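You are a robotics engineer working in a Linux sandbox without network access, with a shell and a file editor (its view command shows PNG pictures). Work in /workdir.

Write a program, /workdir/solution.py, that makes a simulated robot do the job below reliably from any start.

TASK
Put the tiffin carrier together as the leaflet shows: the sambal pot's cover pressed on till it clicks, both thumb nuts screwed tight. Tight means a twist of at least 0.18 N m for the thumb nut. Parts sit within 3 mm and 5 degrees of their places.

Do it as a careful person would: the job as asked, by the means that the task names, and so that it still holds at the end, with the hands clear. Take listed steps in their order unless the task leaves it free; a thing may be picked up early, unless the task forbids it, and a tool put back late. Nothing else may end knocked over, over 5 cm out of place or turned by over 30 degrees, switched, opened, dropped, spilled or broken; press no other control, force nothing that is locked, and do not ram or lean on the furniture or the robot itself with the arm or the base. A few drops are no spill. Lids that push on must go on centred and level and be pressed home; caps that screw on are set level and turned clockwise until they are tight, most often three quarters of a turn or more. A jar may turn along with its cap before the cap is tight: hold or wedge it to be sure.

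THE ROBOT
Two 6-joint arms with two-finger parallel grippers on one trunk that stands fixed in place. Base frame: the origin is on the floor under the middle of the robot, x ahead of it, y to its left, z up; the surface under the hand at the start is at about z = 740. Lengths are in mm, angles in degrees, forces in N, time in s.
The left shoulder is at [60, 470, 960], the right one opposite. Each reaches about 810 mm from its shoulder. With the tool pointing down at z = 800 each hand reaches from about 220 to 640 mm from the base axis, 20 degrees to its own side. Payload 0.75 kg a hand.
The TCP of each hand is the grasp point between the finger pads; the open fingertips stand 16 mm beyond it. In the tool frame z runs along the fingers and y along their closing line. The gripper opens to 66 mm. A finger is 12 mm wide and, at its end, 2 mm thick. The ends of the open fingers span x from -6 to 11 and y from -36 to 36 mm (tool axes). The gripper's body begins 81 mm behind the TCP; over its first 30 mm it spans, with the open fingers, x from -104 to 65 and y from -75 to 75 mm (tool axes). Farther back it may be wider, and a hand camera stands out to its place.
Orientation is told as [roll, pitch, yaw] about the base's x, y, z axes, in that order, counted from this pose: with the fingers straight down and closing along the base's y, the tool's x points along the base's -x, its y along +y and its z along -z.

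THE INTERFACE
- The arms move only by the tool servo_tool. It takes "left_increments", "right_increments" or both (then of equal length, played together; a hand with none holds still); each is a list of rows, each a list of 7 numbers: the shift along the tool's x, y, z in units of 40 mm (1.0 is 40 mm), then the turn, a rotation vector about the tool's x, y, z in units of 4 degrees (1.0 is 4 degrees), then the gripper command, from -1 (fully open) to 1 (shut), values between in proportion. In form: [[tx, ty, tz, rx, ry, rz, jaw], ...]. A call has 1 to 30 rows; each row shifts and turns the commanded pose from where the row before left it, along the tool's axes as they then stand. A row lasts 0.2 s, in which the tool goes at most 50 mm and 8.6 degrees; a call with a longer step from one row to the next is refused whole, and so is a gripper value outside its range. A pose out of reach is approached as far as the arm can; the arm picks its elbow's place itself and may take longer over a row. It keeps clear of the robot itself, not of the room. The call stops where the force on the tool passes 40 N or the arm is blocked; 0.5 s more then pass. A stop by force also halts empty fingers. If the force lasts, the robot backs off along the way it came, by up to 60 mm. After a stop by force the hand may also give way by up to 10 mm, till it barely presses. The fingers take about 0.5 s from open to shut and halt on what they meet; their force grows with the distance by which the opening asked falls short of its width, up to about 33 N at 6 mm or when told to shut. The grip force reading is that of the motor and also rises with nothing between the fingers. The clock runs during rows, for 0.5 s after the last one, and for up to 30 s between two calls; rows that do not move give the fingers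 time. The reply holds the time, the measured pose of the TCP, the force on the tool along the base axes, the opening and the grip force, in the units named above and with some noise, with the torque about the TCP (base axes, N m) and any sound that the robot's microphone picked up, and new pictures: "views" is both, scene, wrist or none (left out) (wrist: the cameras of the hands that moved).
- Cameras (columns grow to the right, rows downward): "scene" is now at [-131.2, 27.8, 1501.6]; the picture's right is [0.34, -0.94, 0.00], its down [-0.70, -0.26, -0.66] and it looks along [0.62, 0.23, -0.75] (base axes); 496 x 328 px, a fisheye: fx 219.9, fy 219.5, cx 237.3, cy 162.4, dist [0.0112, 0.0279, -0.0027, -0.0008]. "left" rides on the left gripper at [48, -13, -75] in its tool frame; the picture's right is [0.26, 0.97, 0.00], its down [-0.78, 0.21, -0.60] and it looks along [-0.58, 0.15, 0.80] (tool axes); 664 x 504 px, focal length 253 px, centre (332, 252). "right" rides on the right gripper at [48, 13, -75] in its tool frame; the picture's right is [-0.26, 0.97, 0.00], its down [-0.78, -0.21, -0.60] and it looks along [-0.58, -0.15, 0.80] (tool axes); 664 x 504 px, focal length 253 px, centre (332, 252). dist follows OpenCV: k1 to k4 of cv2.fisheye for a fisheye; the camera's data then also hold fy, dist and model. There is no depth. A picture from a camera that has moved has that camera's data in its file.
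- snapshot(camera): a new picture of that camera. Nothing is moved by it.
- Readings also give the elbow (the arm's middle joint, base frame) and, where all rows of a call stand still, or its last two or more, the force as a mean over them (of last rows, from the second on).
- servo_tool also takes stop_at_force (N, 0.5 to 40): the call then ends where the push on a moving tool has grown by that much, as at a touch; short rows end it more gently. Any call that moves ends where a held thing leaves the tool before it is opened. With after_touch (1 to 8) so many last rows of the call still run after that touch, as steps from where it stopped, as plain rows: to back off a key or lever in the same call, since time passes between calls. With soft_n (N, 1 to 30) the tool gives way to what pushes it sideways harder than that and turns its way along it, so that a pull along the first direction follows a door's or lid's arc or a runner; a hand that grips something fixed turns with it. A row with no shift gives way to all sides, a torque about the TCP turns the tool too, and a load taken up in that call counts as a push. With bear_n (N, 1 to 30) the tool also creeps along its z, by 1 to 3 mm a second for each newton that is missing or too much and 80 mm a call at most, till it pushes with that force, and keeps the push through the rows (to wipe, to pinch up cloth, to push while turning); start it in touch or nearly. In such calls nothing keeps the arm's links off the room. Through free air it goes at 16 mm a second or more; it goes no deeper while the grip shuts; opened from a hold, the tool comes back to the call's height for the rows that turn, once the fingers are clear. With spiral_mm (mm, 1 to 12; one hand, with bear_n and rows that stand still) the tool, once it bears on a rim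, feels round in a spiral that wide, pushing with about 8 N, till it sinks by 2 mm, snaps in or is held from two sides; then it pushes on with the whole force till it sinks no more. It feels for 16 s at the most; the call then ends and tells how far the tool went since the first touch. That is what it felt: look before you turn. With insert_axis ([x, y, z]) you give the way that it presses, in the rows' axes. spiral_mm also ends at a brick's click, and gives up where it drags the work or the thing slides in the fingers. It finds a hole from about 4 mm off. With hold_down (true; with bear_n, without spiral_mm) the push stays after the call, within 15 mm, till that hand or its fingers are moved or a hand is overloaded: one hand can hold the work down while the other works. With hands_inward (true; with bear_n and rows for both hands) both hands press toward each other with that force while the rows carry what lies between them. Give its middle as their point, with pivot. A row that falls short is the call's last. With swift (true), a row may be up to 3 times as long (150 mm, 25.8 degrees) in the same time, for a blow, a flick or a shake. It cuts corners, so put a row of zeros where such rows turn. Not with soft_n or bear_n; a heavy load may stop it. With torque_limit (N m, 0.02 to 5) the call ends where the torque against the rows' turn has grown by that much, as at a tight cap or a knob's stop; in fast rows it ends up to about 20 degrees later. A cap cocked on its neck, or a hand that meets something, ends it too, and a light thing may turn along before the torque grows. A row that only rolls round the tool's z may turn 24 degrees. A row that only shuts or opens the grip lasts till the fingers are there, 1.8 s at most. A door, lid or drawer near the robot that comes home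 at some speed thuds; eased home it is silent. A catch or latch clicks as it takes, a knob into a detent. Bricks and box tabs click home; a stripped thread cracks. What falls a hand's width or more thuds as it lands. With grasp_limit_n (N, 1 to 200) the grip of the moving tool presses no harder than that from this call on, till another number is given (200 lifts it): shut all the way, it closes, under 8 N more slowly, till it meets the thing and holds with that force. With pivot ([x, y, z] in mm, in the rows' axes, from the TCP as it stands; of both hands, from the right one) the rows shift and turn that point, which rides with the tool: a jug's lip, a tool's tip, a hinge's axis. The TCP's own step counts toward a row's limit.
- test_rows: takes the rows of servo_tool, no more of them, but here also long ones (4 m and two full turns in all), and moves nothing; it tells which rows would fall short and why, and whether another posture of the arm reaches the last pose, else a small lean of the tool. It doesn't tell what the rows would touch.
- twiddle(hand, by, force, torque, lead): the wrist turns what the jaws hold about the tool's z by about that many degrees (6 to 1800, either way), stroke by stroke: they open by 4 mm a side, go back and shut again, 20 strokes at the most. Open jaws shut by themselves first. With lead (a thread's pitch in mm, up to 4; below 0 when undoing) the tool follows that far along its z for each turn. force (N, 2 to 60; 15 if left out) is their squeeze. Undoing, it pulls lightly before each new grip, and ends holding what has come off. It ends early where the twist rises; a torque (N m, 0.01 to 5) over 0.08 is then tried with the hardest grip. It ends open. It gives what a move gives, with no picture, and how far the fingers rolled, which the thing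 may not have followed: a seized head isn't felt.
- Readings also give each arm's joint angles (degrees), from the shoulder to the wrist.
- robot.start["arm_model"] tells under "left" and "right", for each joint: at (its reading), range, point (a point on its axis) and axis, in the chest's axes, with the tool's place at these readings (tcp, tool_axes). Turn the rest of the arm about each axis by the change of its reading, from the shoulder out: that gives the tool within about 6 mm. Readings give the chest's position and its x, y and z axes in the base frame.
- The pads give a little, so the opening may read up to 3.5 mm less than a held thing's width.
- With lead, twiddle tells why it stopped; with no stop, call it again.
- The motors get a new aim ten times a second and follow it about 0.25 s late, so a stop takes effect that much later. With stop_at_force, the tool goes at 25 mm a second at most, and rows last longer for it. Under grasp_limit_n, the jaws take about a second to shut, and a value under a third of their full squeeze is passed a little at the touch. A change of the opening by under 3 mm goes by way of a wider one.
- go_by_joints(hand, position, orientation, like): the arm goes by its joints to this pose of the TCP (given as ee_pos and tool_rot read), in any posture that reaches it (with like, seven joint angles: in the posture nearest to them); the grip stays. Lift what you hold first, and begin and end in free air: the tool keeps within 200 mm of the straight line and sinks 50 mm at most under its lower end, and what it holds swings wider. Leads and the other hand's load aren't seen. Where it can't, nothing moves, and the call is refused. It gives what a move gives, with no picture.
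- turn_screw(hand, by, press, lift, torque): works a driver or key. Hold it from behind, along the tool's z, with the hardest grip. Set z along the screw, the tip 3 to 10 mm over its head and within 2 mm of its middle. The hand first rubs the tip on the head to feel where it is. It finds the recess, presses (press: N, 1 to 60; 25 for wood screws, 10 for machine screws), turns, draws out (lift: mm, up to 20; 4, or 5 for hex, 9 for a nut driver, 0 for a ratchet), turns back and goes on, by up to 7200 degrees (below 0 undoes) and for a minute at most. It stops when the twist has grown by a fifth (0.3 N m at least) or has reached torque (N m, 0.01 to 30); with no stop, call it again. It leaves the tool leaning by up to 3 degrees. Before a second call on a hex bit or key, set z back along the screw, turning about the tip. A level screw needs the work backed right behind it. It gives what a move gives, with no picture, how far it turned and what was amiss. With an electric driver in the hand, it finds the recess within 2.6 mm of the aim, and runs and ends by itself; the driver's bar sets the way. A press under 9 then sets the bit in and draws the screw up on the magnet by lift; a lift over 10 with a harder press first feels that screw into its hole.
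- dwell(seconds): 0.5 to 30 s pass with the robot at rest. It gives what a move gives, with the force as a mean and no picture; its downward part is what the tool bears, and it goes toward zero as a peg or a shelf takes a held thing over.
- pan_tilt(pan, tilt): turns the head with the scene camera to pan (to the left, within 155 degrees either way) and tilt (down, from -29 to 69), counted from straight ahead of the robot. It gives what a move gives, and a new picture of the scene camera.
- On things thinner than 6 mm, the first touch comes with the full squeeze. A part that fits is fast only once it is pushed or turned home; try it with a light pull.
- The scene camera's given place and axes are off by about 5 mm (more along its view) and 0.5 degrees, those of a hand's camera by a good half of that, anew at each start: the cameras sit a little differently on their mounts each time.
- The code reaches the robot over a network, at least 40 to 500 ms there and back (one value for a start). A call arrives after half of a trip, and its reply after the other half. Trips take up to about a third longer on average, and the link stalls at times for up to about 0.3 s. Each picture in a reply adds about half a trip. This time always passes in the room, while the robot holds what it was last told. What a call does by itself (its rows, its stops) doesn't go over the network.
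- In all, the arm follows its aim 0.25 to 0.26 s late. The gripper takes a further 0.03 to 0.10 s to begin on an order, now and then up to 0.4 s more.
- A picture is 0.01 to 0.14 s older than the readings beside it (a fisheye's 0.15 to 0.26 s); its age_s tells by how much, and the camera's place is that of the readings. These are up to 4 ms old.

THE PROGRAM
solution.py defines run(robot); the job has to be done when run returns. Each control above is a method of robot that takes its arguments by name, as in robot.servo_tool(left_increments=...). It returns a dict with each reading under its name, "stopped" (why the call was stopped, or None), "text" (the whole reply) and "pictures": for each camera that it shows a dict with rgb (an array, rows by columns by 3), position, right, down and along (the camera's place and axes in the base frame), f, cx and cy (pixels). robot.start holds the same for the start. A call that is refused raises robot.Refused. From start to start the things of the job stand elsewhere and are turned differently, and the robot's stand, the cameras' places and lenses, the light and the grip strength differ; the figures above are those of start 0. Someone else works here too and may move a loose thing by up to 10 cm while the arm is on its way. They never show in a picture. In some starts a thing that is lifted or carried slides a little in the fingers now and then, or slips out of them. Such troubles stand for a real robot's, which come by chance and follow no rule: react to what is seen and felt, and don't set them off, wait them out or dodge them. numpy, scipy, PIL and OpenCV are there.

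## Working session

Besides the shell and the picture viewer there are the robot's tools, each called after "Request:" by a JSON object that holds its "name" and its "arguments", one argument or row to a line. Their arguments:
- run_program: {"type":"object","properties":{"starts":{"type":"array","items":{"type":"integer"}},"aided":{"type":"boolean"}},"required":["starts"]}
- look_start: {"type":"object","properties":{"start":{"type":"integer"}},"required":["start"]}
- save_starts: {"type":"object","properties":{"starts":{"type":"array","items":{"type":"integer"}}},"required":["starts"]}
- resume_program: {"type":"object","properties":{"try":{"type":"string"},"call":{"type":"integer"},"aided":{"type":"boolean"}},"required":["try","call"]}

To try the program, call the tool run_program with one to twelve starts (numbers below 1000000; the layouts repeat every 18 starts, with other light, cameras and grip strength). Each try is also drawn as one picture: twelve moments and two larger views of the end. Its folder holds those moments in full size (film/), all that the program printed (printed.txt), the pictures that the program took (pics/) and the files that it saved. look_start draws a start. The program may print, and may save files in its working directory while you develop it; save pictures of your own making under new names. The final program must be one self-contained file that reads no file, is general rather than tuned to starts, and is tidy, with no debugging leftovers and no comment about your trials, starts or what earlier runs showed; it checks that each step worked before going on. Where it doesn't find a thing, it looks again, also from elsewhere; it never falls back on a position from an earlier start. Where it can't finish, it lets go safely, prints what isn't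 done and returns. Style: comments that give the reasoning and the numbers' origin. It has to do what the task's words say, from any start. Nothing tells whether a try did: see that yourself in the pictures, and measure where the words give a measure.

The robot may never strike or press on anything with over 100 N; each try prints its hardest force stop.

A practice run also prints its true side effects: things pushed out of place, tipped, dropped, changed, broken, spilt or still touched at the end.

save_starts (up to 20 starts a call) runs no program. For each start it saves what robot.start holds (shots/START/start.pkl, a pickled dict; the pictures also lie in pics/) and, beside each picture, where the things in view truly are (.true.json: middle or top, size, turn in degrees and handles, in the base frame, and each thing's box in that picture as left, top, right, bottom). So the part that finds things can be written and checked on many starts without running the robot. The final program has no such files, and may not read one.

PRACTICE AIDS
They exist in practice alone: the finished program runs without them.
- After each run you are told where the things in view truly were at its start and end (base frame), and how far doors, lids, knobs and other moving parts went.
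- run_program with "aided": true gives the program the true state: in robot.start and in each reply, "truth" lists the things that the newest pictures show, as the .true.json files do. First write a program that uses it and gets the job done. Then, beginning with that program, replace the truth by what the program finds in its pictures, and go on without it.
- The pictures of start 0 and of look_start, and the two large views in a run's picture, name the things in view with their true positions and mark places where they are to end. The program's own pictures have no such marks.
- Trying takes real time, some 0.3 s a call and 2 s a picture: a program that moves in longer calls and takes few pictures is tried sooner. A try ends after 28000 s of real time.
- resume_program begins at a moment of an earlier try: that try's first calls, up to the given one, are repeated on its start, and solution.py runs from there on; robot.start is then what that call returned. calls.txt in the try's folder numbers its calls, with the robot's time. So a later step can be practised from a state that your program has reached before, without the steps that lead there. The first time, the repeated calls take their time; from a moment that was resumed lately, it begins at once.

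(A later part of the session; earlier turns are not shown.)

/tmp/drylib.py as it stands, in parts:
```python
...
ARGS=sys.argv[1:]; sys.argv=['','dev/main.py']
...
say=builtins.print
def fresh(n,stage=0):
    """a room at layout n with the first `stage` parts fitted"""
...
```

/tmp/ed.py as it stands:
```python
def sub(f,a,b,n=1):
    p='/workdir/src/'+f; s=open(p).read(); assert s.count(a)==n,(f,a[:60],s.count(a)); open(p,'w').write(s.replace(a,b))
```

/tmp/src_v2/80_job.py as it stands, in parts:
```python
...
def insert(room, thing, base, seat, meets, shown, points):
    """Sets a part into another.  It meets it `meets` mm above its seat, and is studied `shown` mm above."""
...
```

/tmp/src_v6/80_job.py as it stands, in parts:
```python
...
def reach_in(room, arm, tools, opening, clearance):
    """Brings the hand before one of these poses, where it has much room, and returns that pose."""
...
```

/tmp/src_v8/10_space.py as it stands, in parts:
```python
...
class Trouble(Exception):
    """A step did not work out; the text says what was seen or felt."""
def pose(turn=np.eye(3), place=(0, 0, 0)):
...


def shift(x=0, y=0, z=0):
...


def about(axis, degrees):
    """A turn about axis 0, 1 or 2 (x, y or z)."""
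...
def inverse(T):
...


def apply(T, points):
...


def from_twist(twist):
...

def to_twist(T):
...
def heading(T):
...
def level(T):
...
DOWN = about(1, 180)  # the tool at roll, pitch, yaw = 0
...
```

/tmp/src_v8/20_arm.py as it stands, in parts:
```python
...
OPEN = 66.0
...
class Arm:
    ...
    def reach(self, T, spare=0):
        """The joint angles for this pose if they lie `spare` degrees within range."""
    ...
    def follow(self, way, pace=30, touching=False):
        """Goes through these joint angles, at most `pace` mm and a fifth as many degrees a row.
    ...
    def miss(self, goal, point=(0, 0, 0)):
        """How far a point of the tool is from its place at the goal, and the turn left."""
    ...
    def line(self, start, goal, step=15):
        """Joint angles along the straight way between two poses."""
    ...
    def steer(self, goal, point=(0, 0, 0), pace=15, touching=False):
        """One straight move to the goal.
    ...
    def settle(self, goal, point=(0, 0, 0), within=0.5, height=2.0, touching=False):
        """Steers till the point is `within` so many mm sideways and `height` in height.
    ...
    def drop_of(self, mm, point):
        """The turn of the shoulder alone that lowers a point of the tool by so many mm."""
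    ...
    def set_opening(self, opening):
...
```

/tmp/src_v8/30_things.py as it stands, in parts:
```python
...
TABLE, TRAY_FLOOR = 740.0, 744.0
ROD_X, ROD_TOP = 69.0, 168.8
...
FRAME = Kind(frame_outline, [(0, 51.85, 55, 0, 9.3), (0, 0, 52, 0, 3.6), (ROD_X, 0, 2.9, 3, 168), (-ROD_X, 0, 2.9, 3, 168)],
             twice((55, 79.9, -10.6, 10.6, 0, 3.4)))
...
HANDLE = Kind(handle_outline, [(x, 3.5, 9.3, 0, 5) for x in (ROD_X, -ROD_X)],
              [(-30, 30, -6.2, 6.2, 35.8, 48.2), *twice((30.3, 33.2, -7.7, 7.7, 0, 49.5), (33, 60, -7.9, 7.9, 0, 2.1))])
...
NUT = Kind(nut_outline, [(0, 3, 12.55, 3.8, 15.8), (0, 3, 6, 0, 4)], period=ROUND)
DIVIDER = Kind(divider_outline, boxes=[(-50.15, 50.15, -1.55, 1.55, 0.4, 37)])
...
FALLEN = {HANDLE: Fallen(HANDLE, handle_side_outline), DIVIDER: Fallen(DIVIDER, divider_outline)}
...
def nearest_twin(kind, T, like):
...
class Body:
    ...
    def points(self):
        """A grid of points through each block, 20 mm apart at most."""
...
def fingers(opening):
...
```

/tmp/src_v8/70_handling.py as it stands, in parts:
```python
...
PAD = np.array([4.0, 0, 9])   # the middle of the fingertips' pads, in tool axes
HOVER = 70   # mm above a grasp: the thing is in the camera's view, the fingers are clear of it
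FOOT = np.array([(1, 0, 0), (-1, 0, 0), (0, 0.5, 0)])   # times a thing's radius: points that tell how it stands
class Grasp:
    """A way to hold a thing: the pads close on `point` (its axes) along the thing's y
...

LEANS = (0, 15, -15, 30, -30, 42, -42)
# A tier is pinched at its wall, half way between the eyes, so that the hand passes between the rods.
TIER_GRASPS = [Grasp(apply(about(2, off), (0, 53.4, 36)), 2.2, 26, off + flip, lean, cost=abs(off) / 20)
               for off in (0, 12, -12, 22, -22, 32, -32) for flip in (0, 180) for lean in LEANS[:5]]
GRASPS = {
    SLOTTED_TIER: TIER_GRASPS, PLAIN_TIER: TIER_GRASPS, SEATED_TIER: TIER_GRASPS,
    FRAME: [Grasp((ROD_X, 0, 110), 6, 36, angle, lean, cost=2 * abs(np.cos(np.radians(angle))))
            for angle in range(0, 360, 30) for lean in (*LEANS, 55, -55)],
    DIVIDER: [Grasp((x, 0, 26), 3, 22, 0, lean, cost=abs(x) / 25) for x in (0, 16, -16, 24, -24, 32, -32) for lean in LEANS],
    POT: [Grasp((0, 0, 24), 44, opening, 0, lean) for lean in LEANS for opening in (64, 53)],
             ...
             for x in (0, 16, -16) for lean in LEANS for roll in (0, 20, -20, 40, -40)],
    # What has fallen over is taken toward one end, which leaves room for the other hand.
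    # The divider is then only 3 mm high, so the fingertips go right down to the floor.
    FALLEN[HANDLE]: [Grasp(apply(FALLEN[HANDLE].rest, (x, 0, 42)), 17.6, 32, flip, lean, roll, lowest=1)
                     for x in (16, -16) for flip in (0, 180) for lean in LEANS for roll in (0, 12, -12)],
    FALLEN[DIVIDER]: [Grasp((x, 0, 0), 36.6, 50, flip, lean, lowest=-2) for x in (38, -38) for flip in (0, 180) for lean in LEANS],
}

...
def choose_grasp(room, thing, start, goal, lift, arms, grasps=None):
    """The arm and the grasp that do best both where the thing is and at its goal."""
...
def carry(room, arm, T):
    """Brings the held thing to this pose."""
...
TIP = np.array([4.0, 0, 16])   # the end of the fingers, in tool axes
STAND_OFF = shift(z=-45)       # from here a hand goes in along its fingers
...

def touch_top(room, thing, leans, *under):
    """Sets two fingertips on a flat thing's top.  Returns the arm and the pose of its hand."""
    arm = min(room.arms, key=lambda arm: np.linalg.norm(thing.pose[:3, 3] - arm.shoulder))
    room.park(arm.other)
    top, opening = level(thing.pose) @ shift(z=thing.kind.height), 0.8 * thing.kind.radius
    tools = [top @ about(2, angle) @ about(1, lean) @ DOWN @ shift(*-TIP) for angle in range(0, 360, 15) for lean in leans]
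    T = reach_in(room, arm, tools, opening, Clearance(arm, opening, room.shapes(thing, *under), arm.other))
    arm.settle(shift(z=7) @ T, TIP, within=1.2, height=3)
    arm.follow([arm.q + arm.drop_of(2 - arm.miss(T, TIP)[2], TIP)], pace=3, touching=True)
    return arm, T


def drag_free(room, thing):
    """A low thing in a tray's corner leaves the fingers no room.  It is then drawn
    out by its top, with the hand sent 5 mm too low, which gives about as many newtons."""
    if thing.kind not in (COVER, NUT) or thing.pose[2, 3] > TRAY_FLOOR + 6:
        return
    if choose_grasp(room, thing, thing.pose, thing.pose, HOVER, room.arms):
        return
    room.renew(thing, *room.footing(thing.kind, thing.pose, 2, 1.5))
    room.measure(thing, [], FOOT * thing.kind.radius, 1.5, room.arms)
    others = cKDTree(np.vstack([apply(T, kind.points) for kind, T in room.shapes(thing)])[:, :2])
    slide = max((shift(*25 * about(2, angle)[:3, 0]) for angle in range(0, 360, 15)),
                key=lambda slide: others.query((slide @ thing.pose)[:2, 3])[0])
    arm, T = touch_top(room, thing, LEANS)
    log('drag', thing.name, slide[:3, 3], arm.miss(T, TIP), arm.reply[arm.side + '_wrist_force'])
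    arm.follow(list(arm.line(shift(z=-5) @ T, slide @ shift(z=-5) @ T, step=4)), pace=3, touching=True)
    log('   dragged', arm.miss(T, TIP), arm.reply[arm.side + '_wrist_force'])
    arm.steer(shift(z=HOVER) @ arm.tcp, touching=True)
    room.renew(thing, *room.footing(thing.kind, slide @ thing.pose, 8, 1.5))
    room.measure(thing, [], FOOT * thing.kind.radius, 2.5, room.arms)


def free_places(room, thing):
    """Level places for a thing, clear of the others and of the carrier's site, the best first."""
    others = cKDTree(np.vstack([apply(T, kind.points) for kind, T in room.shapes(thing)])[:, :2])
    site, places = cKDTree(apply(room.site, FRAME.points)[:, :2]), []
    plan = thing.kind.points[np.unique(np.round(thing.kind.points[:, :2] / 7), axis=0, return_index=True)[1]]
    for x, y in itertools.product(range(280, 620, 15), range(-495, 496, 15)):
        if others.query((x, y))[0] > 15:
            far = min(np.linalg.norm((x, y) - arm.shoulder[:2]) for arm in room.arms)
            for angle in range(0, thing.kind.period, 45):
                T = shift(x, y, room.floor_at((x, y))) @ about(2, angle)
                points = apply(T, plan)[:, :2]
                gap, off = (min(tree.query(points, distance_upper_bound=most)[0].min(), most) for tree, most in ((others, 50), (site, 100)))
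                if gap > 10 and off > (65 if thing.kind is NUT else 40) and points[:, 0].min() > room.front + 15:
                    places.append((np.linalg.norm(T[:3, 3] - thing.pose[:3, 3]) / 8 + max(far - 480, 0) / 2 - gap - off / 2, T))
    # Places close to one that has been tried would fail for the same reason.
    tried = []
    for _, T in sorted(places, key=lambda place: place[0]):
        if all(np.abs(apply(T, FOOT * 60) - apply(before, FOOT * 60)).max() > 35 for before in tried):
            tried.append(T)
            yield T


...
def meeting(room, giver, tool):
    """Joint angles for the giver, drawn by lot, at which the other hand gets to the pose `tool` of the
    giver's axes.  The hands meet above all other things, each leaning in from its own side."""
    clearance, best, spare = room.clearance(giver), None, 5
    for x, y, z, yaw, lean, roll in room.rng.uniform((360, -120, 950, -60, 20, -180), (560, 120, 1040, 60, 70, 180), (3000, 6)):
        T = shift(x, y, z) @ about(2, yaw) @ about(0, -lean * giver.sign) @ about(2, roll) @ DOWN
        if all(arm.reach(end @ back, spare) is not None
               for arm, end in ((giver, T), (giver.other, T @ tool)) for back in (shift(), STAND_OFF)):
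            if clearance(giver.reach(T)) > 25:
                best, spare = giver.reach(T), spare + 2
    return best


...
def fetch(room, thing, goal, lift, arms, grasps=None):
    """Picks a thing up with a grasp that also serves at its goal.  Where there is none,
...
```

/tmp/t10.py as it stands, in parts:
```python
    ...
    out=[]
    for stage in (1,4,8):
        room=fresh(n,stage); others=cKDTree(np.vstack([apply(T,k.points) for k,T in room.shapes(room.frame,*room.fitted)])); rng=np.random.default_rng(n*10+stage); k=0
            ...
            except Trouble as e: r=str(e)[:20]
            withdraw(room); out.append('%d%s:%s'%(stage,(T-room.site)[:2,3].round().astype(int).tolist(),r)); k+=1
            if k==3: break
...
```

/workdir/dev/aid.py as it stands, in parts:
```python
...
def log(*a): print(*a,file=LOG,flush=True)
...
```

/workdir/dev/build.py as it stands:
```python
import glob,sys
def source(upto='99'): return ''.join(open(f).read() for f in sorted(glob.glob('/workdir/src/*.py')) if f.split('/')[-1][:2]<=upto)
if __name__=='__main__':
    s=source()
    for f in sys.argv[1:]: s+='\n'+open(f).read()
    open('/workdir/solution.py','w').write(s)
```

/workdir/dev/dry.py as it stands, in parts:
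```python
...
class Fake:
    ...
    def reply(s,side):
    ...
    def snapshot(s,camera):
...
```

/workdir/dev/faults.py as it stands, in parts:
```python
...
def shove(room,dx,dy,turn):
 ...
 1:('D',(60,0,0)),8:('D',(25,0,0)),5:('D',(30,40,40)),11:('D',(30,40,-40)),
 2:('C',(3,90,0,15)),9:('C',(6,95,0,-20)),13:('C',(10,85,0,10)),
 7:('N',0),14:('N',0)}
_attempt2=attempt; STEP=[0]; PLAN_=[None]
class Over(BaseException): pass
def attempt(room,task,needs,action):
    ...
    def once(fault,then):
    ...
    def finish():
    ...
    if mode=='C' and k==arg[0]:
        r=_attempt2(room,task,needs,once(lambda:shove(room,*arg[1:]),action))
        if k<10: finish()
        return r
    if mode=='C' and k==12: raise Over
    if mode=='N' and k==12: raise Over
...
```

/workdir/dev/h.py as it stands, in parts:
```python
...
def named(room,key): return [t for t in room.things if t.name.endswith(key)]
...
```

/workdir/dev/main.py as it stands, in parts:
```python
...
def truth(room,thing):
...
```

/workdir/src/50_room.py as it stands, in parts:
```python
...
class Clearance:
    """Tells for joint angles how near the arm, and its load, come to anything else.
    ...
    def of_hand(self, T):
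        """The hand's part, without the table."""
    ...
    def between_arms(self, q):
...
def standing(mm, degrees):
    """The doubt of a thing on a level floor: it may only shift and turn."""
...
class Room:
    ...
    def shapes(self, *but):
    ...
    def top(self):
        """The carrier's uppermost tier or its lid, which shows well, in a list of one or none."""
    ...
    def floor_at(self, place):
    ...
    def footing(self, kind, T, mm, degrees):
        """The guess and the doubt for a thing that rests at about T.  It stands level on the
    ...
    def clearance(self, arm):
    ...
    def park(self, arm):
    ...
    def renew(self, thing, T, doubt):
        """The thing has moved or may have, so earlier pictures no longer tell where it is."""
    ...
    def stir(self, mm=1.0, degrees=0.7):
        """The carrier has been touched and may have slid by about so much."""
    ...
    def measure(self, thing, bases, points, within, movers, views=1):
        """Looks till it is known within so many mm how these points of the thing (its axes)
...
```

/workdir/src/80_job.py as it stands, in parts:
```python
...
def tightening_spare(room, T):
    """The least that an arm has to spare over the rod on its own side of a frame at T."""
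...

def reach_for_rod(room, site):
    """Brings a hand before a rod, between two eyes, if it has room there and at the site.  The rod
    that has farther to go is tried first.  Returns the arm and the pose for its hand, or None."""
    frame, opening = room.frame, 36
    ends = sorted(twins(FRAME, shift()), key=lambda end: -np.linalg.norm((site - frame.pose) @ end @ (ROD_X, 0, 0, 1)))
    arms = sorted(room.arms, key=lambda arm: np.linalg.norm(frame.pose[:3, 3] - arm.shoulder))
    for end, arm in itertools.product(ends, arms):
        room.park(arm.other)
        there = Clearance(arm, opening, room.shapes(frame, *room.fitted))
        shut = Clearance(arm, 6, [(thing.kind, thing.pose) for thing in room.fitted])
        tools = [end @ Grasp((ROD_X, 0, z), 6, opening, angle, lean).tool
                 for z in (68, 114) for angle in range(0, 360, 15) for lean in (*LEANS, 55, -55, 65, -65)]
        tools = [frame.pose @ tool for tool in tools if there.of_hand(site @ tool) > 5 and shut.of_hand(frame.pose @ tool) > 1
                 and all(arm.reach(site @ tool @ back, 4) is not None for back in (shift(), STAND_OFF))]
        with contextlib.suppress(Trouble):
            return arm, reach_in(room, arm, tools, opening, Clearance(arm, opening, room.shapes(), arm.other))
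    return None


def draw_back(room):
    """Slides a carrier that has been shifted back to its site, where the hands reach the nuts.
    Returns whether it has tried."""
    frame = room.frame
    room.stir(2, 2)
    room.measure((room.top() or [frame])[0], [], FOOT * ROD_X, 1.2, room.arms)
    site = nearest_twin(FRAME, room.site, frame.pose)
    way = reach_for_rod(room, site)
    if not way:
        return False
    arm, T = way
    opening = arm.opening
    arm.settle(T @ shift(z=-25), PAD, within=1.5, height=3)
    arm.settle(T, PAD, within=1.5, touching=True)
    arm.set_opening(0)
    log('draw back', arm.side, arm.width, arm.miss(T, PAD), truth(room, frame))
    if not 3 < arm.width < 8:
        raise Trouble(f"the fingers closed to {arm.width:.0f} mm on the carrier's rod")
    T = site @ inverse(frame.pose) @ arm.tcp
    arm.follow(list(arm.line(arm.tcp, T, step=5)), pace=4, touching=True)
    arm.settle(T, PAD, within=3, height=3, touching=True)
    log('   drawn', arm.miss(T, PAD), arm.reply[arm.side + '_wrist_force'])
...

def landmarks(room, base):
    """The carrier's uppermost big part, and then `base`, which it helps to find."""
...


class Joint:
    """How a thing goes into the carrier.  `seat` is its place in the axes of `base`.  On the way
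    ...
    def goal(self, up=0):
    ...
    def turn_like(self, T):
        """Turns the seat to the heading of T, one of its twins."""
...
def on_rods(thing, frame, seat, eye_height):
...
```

```bash
cd /workdir; cat > /tmp/t11.py <<'E'
exec(open('/tmp/drylib.py').read())
import collections
for n in map(int,ARGS[0].split(',')):
    for stage in (4,8):
        room=fresh(n,stage); others=cKDTree(np.vstack([apply(T,k.points) for k,T in room.shapes(room.frame,*room.fitted)])); rng=np.random.default_rng(n*10+stage); k=0
        for _ in range(200):
            T=shift(*about(2,rng.uniform(0,360))[:2,0]*rng.uniform(40,100))@room.site@about(2,rng.uniform(-40,40))
            if others.query(apply(T,FRAME.points[::3]))[0].min()<8 or T[0,3]<room.front+50: continue
            room.frame.stay.pose=T; room.stir(); k+=1
            if k==4: break
            sp=tightening_spare(room,T)
            if sp>4: say(n,stage,T[:2,3].round(),'fine as it is',round(sp)); continue
            sites=[shift(x,y,TABLE)@about(2,heading(T)+a) for x in range(330,440,15) for y in range(-90,100,15) for a in range(-45,46,15)]
            sites=[S for S in sites if np.linalg.norm((S-T)[:2,3])<125 and tightening_spare(room,S)>8 and all(others.query(apply(T@from_twist(f*to_twist(inverse(T)@S)),FRAME.points[::4]))[0].min()>8 for f in (.5,1))]
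            sites.sort(key=lambda S:np.abs(apply(S,FOOT*69)-apply(T,FOOT*69)).sum())
            res=collections.Counter(); best=None
            for arm in room.arms:
                for op in (20,36):
                    here=Clearance(arm,op,room.shapes()); shut=Clearance(arm,6,[(t.kind,t.pose) for t in room.fitted]); there=Clearance(arm,op,room.shapes(room.frame,*room.fitted))
                    for e in (0,180):
                      for z in (18,64,110):
                        for angle in range(0,360,15):
                            for lean in (30,-30,42,-42,55,-55,65,-65,75,-75):
                                tool=about(2,e)@Grasp((ROD_X,0,z),6,op,angle,lean).tool
                                if all(arm.reach(T@tool@b,4) is not None for b in (shift(),STAND_OFF)) and here.of_hand(T@tool)>3 and shut.of_hand(T@tool)>1 and here(arm.reach(T@tool@STAND_OFF))>3:
                                    ok=[S for S in sites[:30] if there.of_hand(S@tool)>5 and all(arm.reach(S@tool@b,4) is not None for b in (shift(),STAND_OFF))]
                                    res[(op,z,abs(lean),bool(ok))]+=1
            say(n,stage,T[:2,3].round(),round(heading(T)),'spare',round(sp),len(sites),'sites; first',sites and (sites[0][:2,3],round(heading(sites[0]))),{k[:3]:v for k,v in res.items() if k[3]},sum(v for k,v in res.items() if not k[3]),flush=True)
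E
(python3 /tmp/t11.py 0,2,4 > /tmp/d0.txt 2>&1 & python3 /tmp/t11.py 9,13,3 > /tmp/d1.txt 2>&1; wait); cat /tmp/d0.txt /tmp/d1.txt | cut -c1-330
```

```text
0 4 [396. -25.] fine as it is 10
0 4 [397.  37.] 25 spare -99 132 sites; first (array([390.,  45.]), 25) {(20, 64, 55): 1, (20, 110, 55): 4, (36, 64, 55): 1, (36, 110, 55): 4} 0
0 4 [346. -48.] fine as it is 13
0 8 [352. -90.] 26 spare -99 100 sites; first (array([345., -45.]), -4) {} 0
0 8 [367.  50.] fine as it is 13
0 8 [381.   5.] 27 spare -99 135 sites; first (array([390.,  15.]), 42) {(20, 110, 55): 2, (36, 110, 55): 2} 0
2 4 [362. -42.] fine as it is 7
2 4 [369. -25.] -1 spare -99 111 sites; first (array([360., -30.]), -16) {} 0
2 4 [408.  18.] -6 spare -99 111 sites; first (array([390.,  45.]), 24) {(20, 110, 55): 6, (36, 110, 55): 6, (20, 64, 55): 1, (36, 64, 55): 1} 0
2 8 [372.  -1.] fine as it is 7
2 8 [348. -51.] 12 spare -99 123 sites; first (array([345., -45.]), -3) {} 0
2 8 [402.  33.] -27 spare -99 123 sites; first (array([375.,  15.]), -57) {(20, 110, 55): 3, (36, 110, 55): 3} 0
4 4 [370.  29.] -33 spare -99 140 sites; first (array([360.,  15.]), -48) {} 0
4 4 [379. -20.] 4 spare -99 89 sites; first (array([360., -15.]), -26) {} 0
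4 4 [419. -45.] -8 spare -99 102 sites; first (array([405., -45.]), -38) {(20, 64, 55): 4, (20, 110, 55): 6, (20, 110, 65): 5, (36, 64, 55): 4, (36, 110, 55): 6, (36, 110, 65): 5, (20, 64, 65): 1, (36, 64, 65): 1} 18
4 8 [272.  39.] fine as it is 13
4 8 [303. -84.] 4 spare -99 79 sites; first (array([330., -60.]), -11) {} 0
4 8 [326. -68.] fine as it is 27
9 4 [387.  17.] 16 spare -99 134 sites; first (array([375.,  30.]), 31) {(20, 110, 55): 2, (36, 110, 55): 2} 0
9 4 [399. -12.] 60 spare 4 239 sites; first (array([405.,   0.]), 60) {(20, 64, 55): 2, (20, 64, 65): 2, (20, 110, 55): 5, (20, 110, 65): 4, (20, 110, 75): 2, (36, 64, 55): 2, (36, 64, 65): 2, (36, 110, 55): 5, (36, 110, 65): 4, (36, 110, 75): 2} 0
9 4 [364. -35.] 33 spare -99 165 sites; first (array([360., -15.]), 48) {(20, 110, 55): 2, (36, 110, 55): 2} 0
9 8 [415. -32.] 1 spare -99 123 sites; first (array([390., -45.]), -29) {(20, 64, 55): 6, (20, 110, 55): 6, (20, 110, 65): 4, (36, 64, 55): 6, (36, 110, 55): 6, (36, 110, 65): 4} 0
9 8 [318.  44.] fine as it is 30
9 8 [322.  42.] fine as it is 28
13 4 [399.  26.] 19 spare -99 74 sites; first (array([390.,  30.]), 34) {(20, 110, 55): 6, (36, 110, 55): 6} 0
13 4 [287. 103.] 4 spare -99 53 sites; first (array([330.,  75.]), 34) {(20, 64, 55): 2, (20, 110, 55): 2, (36, 64, 55): 2, (36, 110, 55): 2} 0
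13 4 [388.  54.] fine as it is 12
13 8 [349.  97.] 20 spare -99 75 sites; first (array([345.,  75.]), 35) {(20, 64, 55): 2, (20, 110, 55): 2, (20, 110, 65): 1, (36, 64, 55): 2, (36, 110, 55): 2, (36, 110, 65): 1} 0
13 8 [346.  96.] 40 spare -99 93 sites; first (array([330.,  90.]), 40) {(20, 18, 55): 1, (20, 64, 55): 6, (20, 64, 65): 4, (20, 64, 75): 1, (20, 110, 55): 8, (20, 110, 65): 4, (20, 110, 75): 4, (36, 18, 55): 1, (36, 64, 55): 6, (36, 64, 65): 4, (36, 64, 75): 1, (36, 110, 55): 8, (36, 110, 65): 4, (36, 110, 75): 4} 0
13 8 [372.  30.] fine as it is 4
3 4 [422.   2.] 14 spare -99 71 sites; first (array([405.,  30.]), 44) {(20, 64, 55): 4, (20, 110, 55): 5, (20, 110, 65): 2, (36, 64, 55): 4, (36, 110, 55): 5, (36, 110, 65): 2} 14
3 4 [290. -56.] fine as it is 23
3 4 [422. -21.] 49 spare -99 80 sites; first (array([405.,   0.]), 64) {(20, 64, 55): 2, (20, 64, 65): 1, (20, 110, 55): 2, (20, 110, 65): 2, (20, 110, 75): 2, (36, 64, 55): 2, (36, 64, 65): 1, (36, 110, 55): 2, (36, 110, 65): 2, (36, 110, 75): 2} 0
3 8 [275.   5.] fine as it is 46
3 8 [366. -60.] 30 spare -99 96 sites; first (array([345., -45.]), 60) {} 0
3 8 [282.   5.] fine as it is 17
```

```bash
cd /workdir; python3 - <<'E'
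import sys; sys.path.insert(0,'/tmp')
from ed import sub
s=open('/workdir/src/80_job.py').read()
a=s.index('def reach_for_rod'); b=s.index('def landmarks')
new='''def reach_for_rod(room, site):
    """Brings a hand before the rod that has farther to go to the site.  A low hold tilts the carrier least:
    under the top tier's eye, or else over it, or at the very tip or the nut that is there.
    Returns the arm, the pose for its hand and the width of what it is to hold, or None."""
    frame = room.frame
    x = max((ROD_X, -ROD_X), key=lambda x: np.linalg.norm((site - frame.pose) @ (x, 0, 0, 1)))
    nuts = [thing for thing in room.fitted if thing.kind is NUT and thing.seat[0, 3] * x > 0]
    arms = sorted(room.arms, key=lambda arm: np.linalg.norm(apply(frame.pose, (x, 0, 0)) - arm.shoulder))
    for (z, width), arm in itertools.product([(110, 6), (156, 6), (ROD_TOP, 25 if nuts else 6)], arms):
        opening = width + 18
        there = Clearance(arm, opening, room.shapes(frame, *room.fitted))
        shut = Clearance(arm, width, room.shapes(frame, *nuts))
        tools = [Grasp((x, 0, z), width, opening, angle, lean).tool for angle in range(0, 360, 15) for lean in (*LEANS, 55, -55)]
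        tools = [frame.pose @ tool for tool in tools if there.of_hand(site @ tool) > 5 and shut.of_hand(frame.pose @ tool) > 1.5
                 and all(arm.reach(site @ tool @ back, 4) is not None for back in (shift(), STAND_OFF))]
        room.park(arm.other)
        with contextlib.suppress(Trouble):
            return arm, reach_in(room, arm, tools, opening, Clearance(arm, opening, room.shapes(), arm.other)), width
    return None


def draw_back(room):
    """Slides a carrier that has been shifted back to its site, where the hands reach the nuts.
    Returns whether a hand has found room to do so."""
    frame = room.frame
    room.stir(2, 2)
    room.measure((room.top() or [frame])[0], [], FOOT * ROD_X, 1.2, room.arms)
    site = nearest_twin(FRAME, room.site, frame.pose)
    way = reach_for_rod(room, site)
    if not way:
        return False
    arm, T, width = way
    arm.settle(T @ shift(z=-25), PAD, within=1.5, height=3)
    arm.settle(T, PAD, within=1.5, height=1.5, touching=True)
    arm.set_opening(0)
    log('draw back', arm.side, arm.width, arm.miss(T, PAD), truth(room, frame))
    if not width - 3.5 < arm.width < width + 2:
        raise Trouble(f"the fingers closed to {arm.width:.0f} mm on the carrier's rod")
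    T = site @ inverse(frame.pose) @ arm.tcp
    arm.follow(list(arm.line(arm.tcp, T, step=5)), pace=4, touching=True)
    arm.settle(T, PAD, within=3, height=3, touching=True)
    log('   drawn', arm.miss(T, PAD), arm.reply[arm.side + '_wrist_force'], room.robot.snapshot(camera='scene')['text'][:0], truth(room, (room.top() or [frame])[0]))
    frame.stay.pose = site
    room.stir(8, 8)
    arm.set_opening(width + 18)
    arm.steer(arm.tcp @ STAND_OFF, touching=True)
    return True


'''
open('/workdir/src/80_job.py','w').write(s[:a]+new+s[b:])
E
sed -i "s/out.append('%d%s:%s'%(stage,(T-room.site)\[:2,3\].round().astype(int).tolist(),r))/out.append('%d:%s%s'%(stage,r,[l.split()[5:6]+[l.split(']')[0].split()[-1][:3]] for l in open(f'\/tmp\/dry_{n}.txt') if l.startswith('reach_in')][-1:]))/; s/for stage in (1,4,8)/for stage in (4,7,8)/" /tmp/t10.py
(python3 /tmp/t10.py 0,2,4,6 > /tmp/d0.txt 2>&1 & python3 /tmp/t10.py 3,5,9,13 > /tmp/d1.txt 2>&1; wait); cat /tmp/d0.txt /tmp/d1.txt | tr -d "'[]"
```

```text
0 4:ok0, 905 4:ok0, 905 4:ok0, 905 7:ok0, 917 7:ok15, 918 7:ok0, 917 8:ok42, 912 8:ok0, 917 8:ok15, 916
2 4:ok0, 905 4:ok0, 905 4:ok15, 905 7:ok0, 917 7:ok0, 917 7:ok55, 858 8:ok0, 917 8:ok0, 917 8:ok0, 917
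4 4:ok0, 905 4:ok0, 905 4:ok0, 905 7:ok55, 851 7:ok15, 918 7:ok0, 917 8:ok55, 851 8:ok0, 917 8:ok55, 858
6 4:ok0, 905 4:ok0, 905 4:ok15, 905 7:ok0, 917 7:ok0, 917 7:ok0, 917 8:ok0, 917 8:ok55, 910 8:ok55, 851
3 4:ok15, 905 4:ok0, 905 4:ok0, 905 7:ok15, 918 7:ok55, 851 7:ok15, 918 8:ok55, 851 8:ok42, 912 8:ok0, 917
5 4:ok0, 905 4:ok55, 858 4:ok55, 858 7:ok0, 917 7:ok0, 917 7:ok55, 858 8:ok0, 917 8:ok55, 851 8:ok55, 858
9 4:ok15, 905 4:ok0, 905 4:ok55, 858 7:ok0, 917 7:ok0, 917 7:ok15, 918 8:ok42, 912 8:ok0, 917 8:ok0, 917
13 4:ok0, 905 4:ok0, 905 4:ok0, 905 7:ok0, 917 7:ok0, 917 7:ok0, 917 8:ok0, 917 8:ok0, 917 8:ok0, 917
```

```bash
cd /workdir; python3 - <<'E'
import sys; sys.path.insert(0,'/tmp')
from ed import sub
sub('70_handling.py','''    FALLEN[HANDLE]: [Grasp(apply(FALLEN[HANDLE].rest, (x, 0, 42)), 17.6, 32, flip, lean, roll, lowest=1)
                     for x in (16, -16) for flip in (0, 180) for lean in LEANS for roll in (0, 12, -12)],
    FALLEN[DIVIDER]: [Grasp((x, 0, 0), 36.6, 50, flip, lean, lowest=-2) for x in (38, -38) for flip in (0, 180) for lean in LEANS],
''','''    FALLEN[HANDLE]: [Grasp(apply(FALLEN[HANDLE].rest, (16 * end, 0, 42)), 17.6, 29, flip, lean * end * way, roll, lowest=1)
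                     for end, (flip, way), lean, roll in itertools.product((1, -1), FLIPS, OUTWARD, (0, 14, -14, 28, -28))],
    FALLEN[DIVIDER]: [Grasp((38 * end, 0, 0), 36.6, 48, flip, lean * end * way, lowest=-2)
                      for end, (flip, way), lean in itertools.product((1, -1), FLIPS, OUTWARD)],
''')
sub('70_handling.py','''LEANS = (0, 15, -15, 30, -30, 42, -42)
''','''LEANS = (0, 15, -15, 30, -30, 42, -42)
OUTWARD, FLIPS = (0, 15, 30, 42), ((0, 1), (180, -1))   # a hand that is turned round leans the other way
''')
sub('70_handling.py','''    # What has fallen over is taken toward one end, which leaves room for the other hand.
''','''    # What has fallen over is taken toward one end and leaning outward, which leaves room for the other hand.
''')
E
cat > /tmp/t12.py <<'E'
exec(open('/tmp/drylib.py').read())
for n in map(int,ARGS[0].split(',')):
    out=[]; rng=np.random.default_rng(n)
    for key,stage in (('handle',7),('handle',7),('divider',1),('divider',1)):
        room=fresh(n,stage); t=named(room,key)[0]; T0=t.pose.copy(); t.kind=FALLEN[t.kind]
        others=cKDTree(np.vstack([apply(T,k.points) for k,T in room.shapes(t)]))
        for k in range(300):
            T=T0@about(2,180*rng.integers(2)+rng.uniform(-25,25))@shift(rng.uniform(-8,8),-rng.uniform(25,35+k/5)); T[2,3]=room.floor_at(T[:3,3])
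            P=apply(T,t.kind.points)
            if others.query(P)[0].min()>5 and len({room.floor_at(p) for p in P[::7]})==1: break
        room.renew(t,T,standing(1,1))
        j=on_rods(t,room.frame,153.5,0) if key=='handle' else Joint(t,room.fitted[0],shift(z=4.3)@about(2,90),[(50,0,0),(-50,0,0)],31,55,.6)
        t0=time.time()
        try: arm,goal=fetch(room,t,j.goal(),j.shown+20,room.arms); j.turn_like(goal); carry(room,arm,j.goal(j.shown+15)); r='ok'
        except Trouble as e: r=str(e)[:36]
        out.append('%s%s:%s %.0fs'%(key[0],T[:2,3].round().astype(int).tolist(),r,time.time()-t0))
    say(n,*out,sep=' | ',flush=True)
E
(python3 /tmp/t12.py 0,1,2,4,6,7,8 > /tmp/d0.txt 2>&1 & python3 /tmp/t12.py 3,5,9,10,11,12,13,14 > /tmp/d1.txt 2>&1; wait); cat /tmp/d0.txt /tmp/d1.txt
```

```text
0 | h[569, -280]:ok 2s | h[576, -299]:ok 3s | d[419, 168]:ok 3s | d[414, 170]:ok 2s
1 | h[670, -357]:there is no place to move the tiffin 15s | h[674, -379]:there is no place to move the tiffin 17s | d[387, 140]:ok 3s | d[390, 136]:there is no place to move the tier d 8s
2 | h[708, -345]:there is no place to move the tiffin 15s | h[713, -348]:there is no place to move the tiffin 15s | d[390, 305]:there is no place to move the tier d 8s | d[398, 302]:there is no place to move the tier d 7s
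4 | h[671, -415]:ok 2s | h[667, -418]:ok 2s | d[387, 212]:ok 2s | d[383, 213]:ok 19s
6 | h[616, -528]:ok 4s | h[585, -408]:ok 2s | d[379, 207]:there is no place to move the tier d 6s | d[382, 209]:ok 3s
7 | h[543, -381]:ok 3s | h[548, -370]:ok 3s | d[433, 239]:ok 5s | d[423, 239]:there is no place to move the tier d 8s
8 | h[625, -402]:ok 3s | h[647, -467]:ok 3s | d[337, 182]:ok 10s | d[335, 255]:ok 4s
3 | h[674, -362]:ok 3s | h[732, -379]:there is no place to move the tiffin 16s | d[345, 216]:ok 5s | d[345, 150]:ok 9s
5 | h[732, -178]:there is no place to move the tiffin 16s | h[742, -195]:there is no place to move the tiffin 16s | d[382, 357]:ok 6s | d[368, 351]:ok 5s
9 | h[579, -223]:ok 9s | h[530, -366]:ok 4s | d[307, 253]:there is no place to move the tier d 6s | d[311, 187]:ok 2s
10 | h[550, -403]:ok 5s | h[604, -297]:ok 4s | d[385, 217]:ok 6s | d[380, 286]:the right hand has no room to reach  9s
11 | h[515, -347]:ok 2s | h[509, -354]:ok 2s | d[355, 231]:ok 2s | d[375, 231]:the right hand has no room to reach  9s
12 | h[551, -539]:ok 3s | h[545, -532]:ok 2s | d[358, 233]:ok 8s | d[365, 161]:there is no place to move the tier d 6s
13 | h[556, -401]:ok 2s | h[569, -390]:ok 3s | d[377, 234]:there is no place to move the tier d 8s | d[388, 235]:ok 3s
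14 | h[512, -411]:ok 4s | h[508, -395]:ok 3s | d[355, 221]:there is no place to move the tier d 7s | d[347, 147]:there is no place to move the tier d 5s
```

```bash
cd /workdir; python3 - <<'E'
import sys; sys.path.insert(0,'/tmp')
from ed import sub
s=open('/workdir/src/70_handling.py').read()
a=s.index('def touch_top'); b=s.index('def free_places')
new='''def touch_top(room, thing, leans, *under):
    """Sets two fingertips on a flat thing's top.  Returns the arm and the pose of its hand."""
    arm = min(room.arms, key=lambda arm: np.linalg.norm(thing.pose[:3, 3] - arm.shoulder))
    room.park(arm.other)
    grasp = GRASPS[thing.kind][0]
    top, opening = level(thing.pose) @ shift(0, grasp.point[1], thing.kind.height), 0.4 * grasp.width
    tools = [top @ about(2, angle) @ about(1, lean) @ DOWN @ shift(*-TIP) for angle in range(0, 360, 15) for lean in leans]
    T = reach_in(room, arm, tools, opening, Clearance(arm, opening, room.shapes(thing, *under), arm.other))
    arm.settle(shift(z=7) @ T, TIP, within=1.2, height=3)
    arm.follow([arm.q + arm.drop_of(2 - arm.miss(T, TIP)[2], TIP)], pace=3, touching=True)
    return arm, T


def slides_for(room, thing):
    """Shifts over the floor that bring a thing no nearer than 5 mm to others, unless it is so
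    already: the short ones first, and of those the ones that end in the open."""
    others = cKDTree(np.vstack([apply(T, kind.points) for kind, T in room.shapes(thing)])[:, :2])
    points = apply(thing.pose, thing.kind.points)[:, :2]
    for mm in (25, 50, 90):
        steps = [mm * about(2, angle)[:2, 0] for angle in range(0, 360, 15)]
        gaps = np.array([[others.query(points + part * step)[0].min() for part in np.linspace(0, 1, 10)] for step in steps])
        for k in np.argsort(-gaps[:, -1])[:12]:
            if gaps[k].min() >= min(gaps[k, 0] - 1, 5):
                yield shift(*steps[k])


def drag_free(room, thing):
    """A low thing may lie in a tray's corner, or too far off for upright fingers.  It is then drawn
    along by its top, with the hand sent 5 mm too low, which gives about as many newtons."""
    def is_handy(T):
        return choose_grasp(room, thing, T, T, HOVER, room.arms)
    if thing.pose[2, 3] + thing.kind.height > TRAY_FLOOR + 22 or is_handy(thing.pose):
        return
    room.renew(thing, *room.footing(thing.kind, thing.pose, 2, 1.5))
    room.measure(thing, [], FOOT * thing.kind.radius, 1.5, room.arms)
    slide = next((slide for slide in slides_for(room, thing) if is_handy(slide @ thing.pose)), None)
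    if slide is None:
        raise Trouble(f"there is no room to take hold of the {thing.name}")
    arm, T = touch_top(room, thing, (*LEANS, 55, -55))
    log('drag', thing.name, slide[:3, 3], arm.miss(T, TIP), arm.reply[arm.side + '_wrist_force'])
    arm.follow(list(arm.line(shift(z=-5) @ T, slide @ shift(z=-5) @ T, step=4)), pace=3, touching=True)
    log('   dragged', arm.miss(T, TIP), arm.reply[arm.side + '_wrist_force'])
    arm.steer(shift(z=HOVER) @ arm.tcp, touching=True)
    room.renew(thing, *room.footing(thing.kind, slide @ thing.pose, 8, 8))
    room.measure(thing, [], FOOT * thing.kind.radius, 2.5, room.arms)


'''
open('/workdir/src/70_handling.py','w').write(s[:a]+new+s[b:])
E
(python3 /tmp/t12.py 1,2,6,7,10 > /tmp/d0.txt 2>&1 & python3 /tmp/t12.py 3,5,9,12,13,14 > /tmp/d1.txt 2>&1; wait); cat /tmp/d0.txt /tmp/d1.txt
```

```text
1 | h[670, -357]:ok 5s | h[674, -379]:ok 6s | d[387, 140]:ok 3s | d[390, 136]:ok 14s
2 | h[708, -345]:there is no room to take hold of the 2s | h[713, -348]:there is no room to take hold of the 2s | d[390, 305]:ok 3s | d[398, 302]:ok 3s
6 | h[616, -528]:ok 3s | h[585, -408]:ok 3s | d[379, 207]:ok 4s | d[382, 209]:ok 2s
7 | h[543, -381]:ok 3s | h[548, -370]:ok 2s | d[433, 239]:ok 7s | d[423, 239]:ok 3s
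10 | h[550, -403]:ok 2s | h[604, -297]:ok 2s | d[385, 217]:ok 4s | d[380, 286]:ok 3s
3 | h[674, -362]:ok 3s | h[732, -379]:there is no room to take hold of the 2s | d[345, 216]:the right hand has no room to reach  3s | d[345, 150]:ok 2s
5 | h[732, -178]:there is no room to take hold of the 2s | h[742, -195]:there is no room to take hold of the 2s | d[382, 357]:ok 2s | d[368, 351]:ok 4s
9 | h[579, -223]:ok 4s | h[530, -366]:ok 3s | d[307, 253]:ok 6s | d[311, 187]:ok 3s
12 | h[551, -539]:ok 3s | h[545, -532]:ok 2s | d[358, 233]:the right hand has no room to reach  3s | d[365, 161]:ok 3s
13 | h[556, -401]:ok 3s | h[569, -390]:ok 3s | d[377, 234]:there is no room to take hold of the 1s | d[388, 235]:ok 3s
14 | h[512, -411]:ok 4s | h[508, -395]:ok 2s | d[355, 221]:there is no room to take hold of the 1s | d[347, 147]:there is no room to take hold of the 1s
```

```bash
cd /workdir; cat > /tmp/t13.py <<'E'
src=open('/tmp/t12.py').read()
exec(src.split('\n')[0])
_reach_in=reach_in
def reach_in(room,arm,tools,opening,clearance):
    try: return _reach_in(room,arm,tools,opening,clearance)
    except Trouble:
        if len(tools)==1:
            T=tools[0]; q=arm.reach(T@STAND_OFF,4); c=room.clearance(arm)
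            say('  ends',q is not None,arm.reach(T,4) is not None,'near %.1f far %.1f'%(clearance.of_hand(T),clearance.of_hand(T@STAND_OFF)),q is not None and 'c %.1f between %.1f'%(c(q),c.between_arms(q)),np.round(q) if q is not None else '',np.round(arm.other.q))
        raise
exec('\n'.join(src.split('\n')[1:]).replace("(('handle',7),('handle',7),('divider',1),('divider',1))","[('divider',1)]*6"))
E
(python3 /tmp/t13.py 3,10 > /tmp/d0.txt 2>&1 & python3 /tmp/t13.py 12,11 > /tmp/d1.txt 2>&1; wait); cat /tmp/d0.txt /tmp/d1.txt
```

```text
  ends True True near 35.5 far -5.2 c -5.2 between 24.6 [ 82.  19.   7. -71.  70. -18.] [-40.  32.  -9. -66.  64. -83.]
3 | d[337, 217]:ok 3s | d[345, 215]:the right hand has no room to reach  3s | d[345, 150]:ok 2s | d[335, 220]:ok 3s | d[329, 218]:ok 3s | d[344, 147]:ok 3s
10 | d[389, 218]:ok 3s | d[363, 288]:ok 3s | d[378, 217]:ok 3s | d[392, 218]:ok 3s | d[369, 285]:ok 3s | d[377, 287]:ok 4s
  ends True True near 35.5 far -5.2 c -5.2 between 24.6 [ 82.  19.   7. -71.  70. -18.] [-40.  32.  -9. -66.  64. -83.]
  ends True True near 35.5 far -5.2 c -5.2 between 24.6 [ 82.  19.   7. -71.  70. -18.] [-40.  32.  -9. -66.  64. -83.]
12 | d[362, 161]:ok 5s | d[360, 233]:the right hand has no room to reach  3s | d[361, 161]:ok 3s | d[363, 231]:the right hand has no room to reach  3s | d[363, 230]:ok 3s | d[368, 161]:ok 11s
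  ends True True near 35.5 far -5.2 c -5.2 between 24.6 [ 82.  19.   7. -71.  70. -18.] [-40.  32.  -9. -66.  64. -83.]
11 | d[354, 234]:ok 2s | d[375, 231]:ok 9s | d[369, 234]:the right hand has no room to reach  12s | d[365, 234]:ok 2s | d[372, 235]:ok 4s | d[366, 231]:ok 3s
```

```bash
cd /workdir; python3 - <<'E'
import sys; sys.path.insert(0,'/tmp')
from ed import sub
sub('70_handling.py','''    clearance, best, spare = room.clearance(giver), None, 5
''','''    clearances, best, spare = {arm: Clearance(arm, OPEN, room.shapes(giver.held)) for arm in room.arms}, None, 5
''')
sub('70_handling.py','''        if all(arm.reach(end @ back, spare) is not None
               for arm, end in ((giver, T), (giver.other, T @ tool)) for back in (shift(), STAND_OFF)):
            if clearance(giver.reach(T)) > 25:
                best, spare = giver.reach(T), spare + 2
''','''        stops = [(arm, end @ back) for arm, end in ((giver, T), (giver.other, T @ tool)) for back in (shift(), STAND_OFF)]
        if all(arm.reach(stop, spare) is not None for arm, stop in stops):
            if all(clearances[arm](arm.reach(stop)) > 25 for arm, stop in stops):
                best, spare = giver.reach(T), spare + 2
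''')
E
sed -i "s/ 2:('C',(3,90,0,15)),9:('C',(6,95,0,-20)),13:('C',(10,85,0,10)),/ 2:('C',(3,90,0,15)),9:('C',(6,95,0,-20)),13:('C',(10,85,0,10)),/" dev/faults.py
(python3 /tmp/t13.py 3 > /tmp/d0.txt 2>&1;  python3 dev/dry.py dev/main.py+dev/faults.py 0,13 >> /tmp/d0.txt 2>&1) & (python3 /tmp/t13.py 12 > /tmp/d1.txt 2>&1; python3 dev/dry.py dev/main.py+dev/faults.py 9,11 >> /tmp/d1.txt 2>&1) ; wait; cat /tmp/d0.txt /tmp/d1.txt | cut -c1-400
```

```text
3 | d[337, 217]:ok 5s | d[345, 215]:ok 12s | d[345, 150]:ok 3s | d[335, 220]:ok 2s | d[329, 218]:ok 3s | d[344, 147]:ok 2s
<string>:770: RuntimeWarning: invalid value encountered in divide
0 16s 163 calls ['site [330.   0. 740.] 35.0 []'] ['Trouble: made on purpose', 'Trouble with handle test: made on purpose']
13 137s 472 calls ['site [330.  40. 740.] 14.999999999999998 []', 'aside thumb nut [505. 315. 744.] left', 'aside thumb nut [490. 270. 744.] left'] ['Trouble: made on purpose', 'Trouble with starting the first nut: made on purpose']
12 | d[362, 161]:ok 6s | d[360, 233]:ok 9s | d[361, 161]:ok 4s | d[363, 231]:ok 9s | d[363, 230]:ok 3s | d[368, 161]:ok 9s
<string>:770: RuntimeWarning: invalid value encountered in divide
9 78s 303 calls ["site [330.   0. 740.] 35.0 ['thumb nut']", 'aside thumb nut [ 460. -225.  744.] right'] ['Trouble: made on purpose', 'Trouble with fitting the sambal pot: made on purpose']
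11 35s 223 calls ["site [330.  20. 740.] 25.000000000000004 ['sambal pot cover']", 'aside sambal pot cover [ 490. -210.  744.] right'] ['Trouble: made on purpose', 'Trouble with fitting the tier divider: made on purpose']
```

```bash
cd /workdir; python3 - <<'E'
s=open('dev/faults.py').read()
s=s.replace(" 7:('N',0),14:('N',0)}"," 7:('D',(45,0,0)),14:('H',0)}")
s=s.replace("13:('C',(10,85,0,10))","4:('C',(10,85,0,10))")
s=s.replace("""        r=_attempt2(room,task,needs,once(lambda:shove(room,*arg[1:]),action))
        if k<10: finish()
        return r
""","""        r=_attempt2(room,task,needs,once(lambda:shove(room,*arg[1:]),action if k<10 else lambda:None))
        if k<6: finish()
        raise Over
""")
open('dev/faults.py','w').write(s)
E
python3 dev/build.py dev/aid.py dev/main.py dev/faults.py; rm -rf /tmp/src_v8; cp -r src /tmp/src_v8
```

```text
(no output)
```

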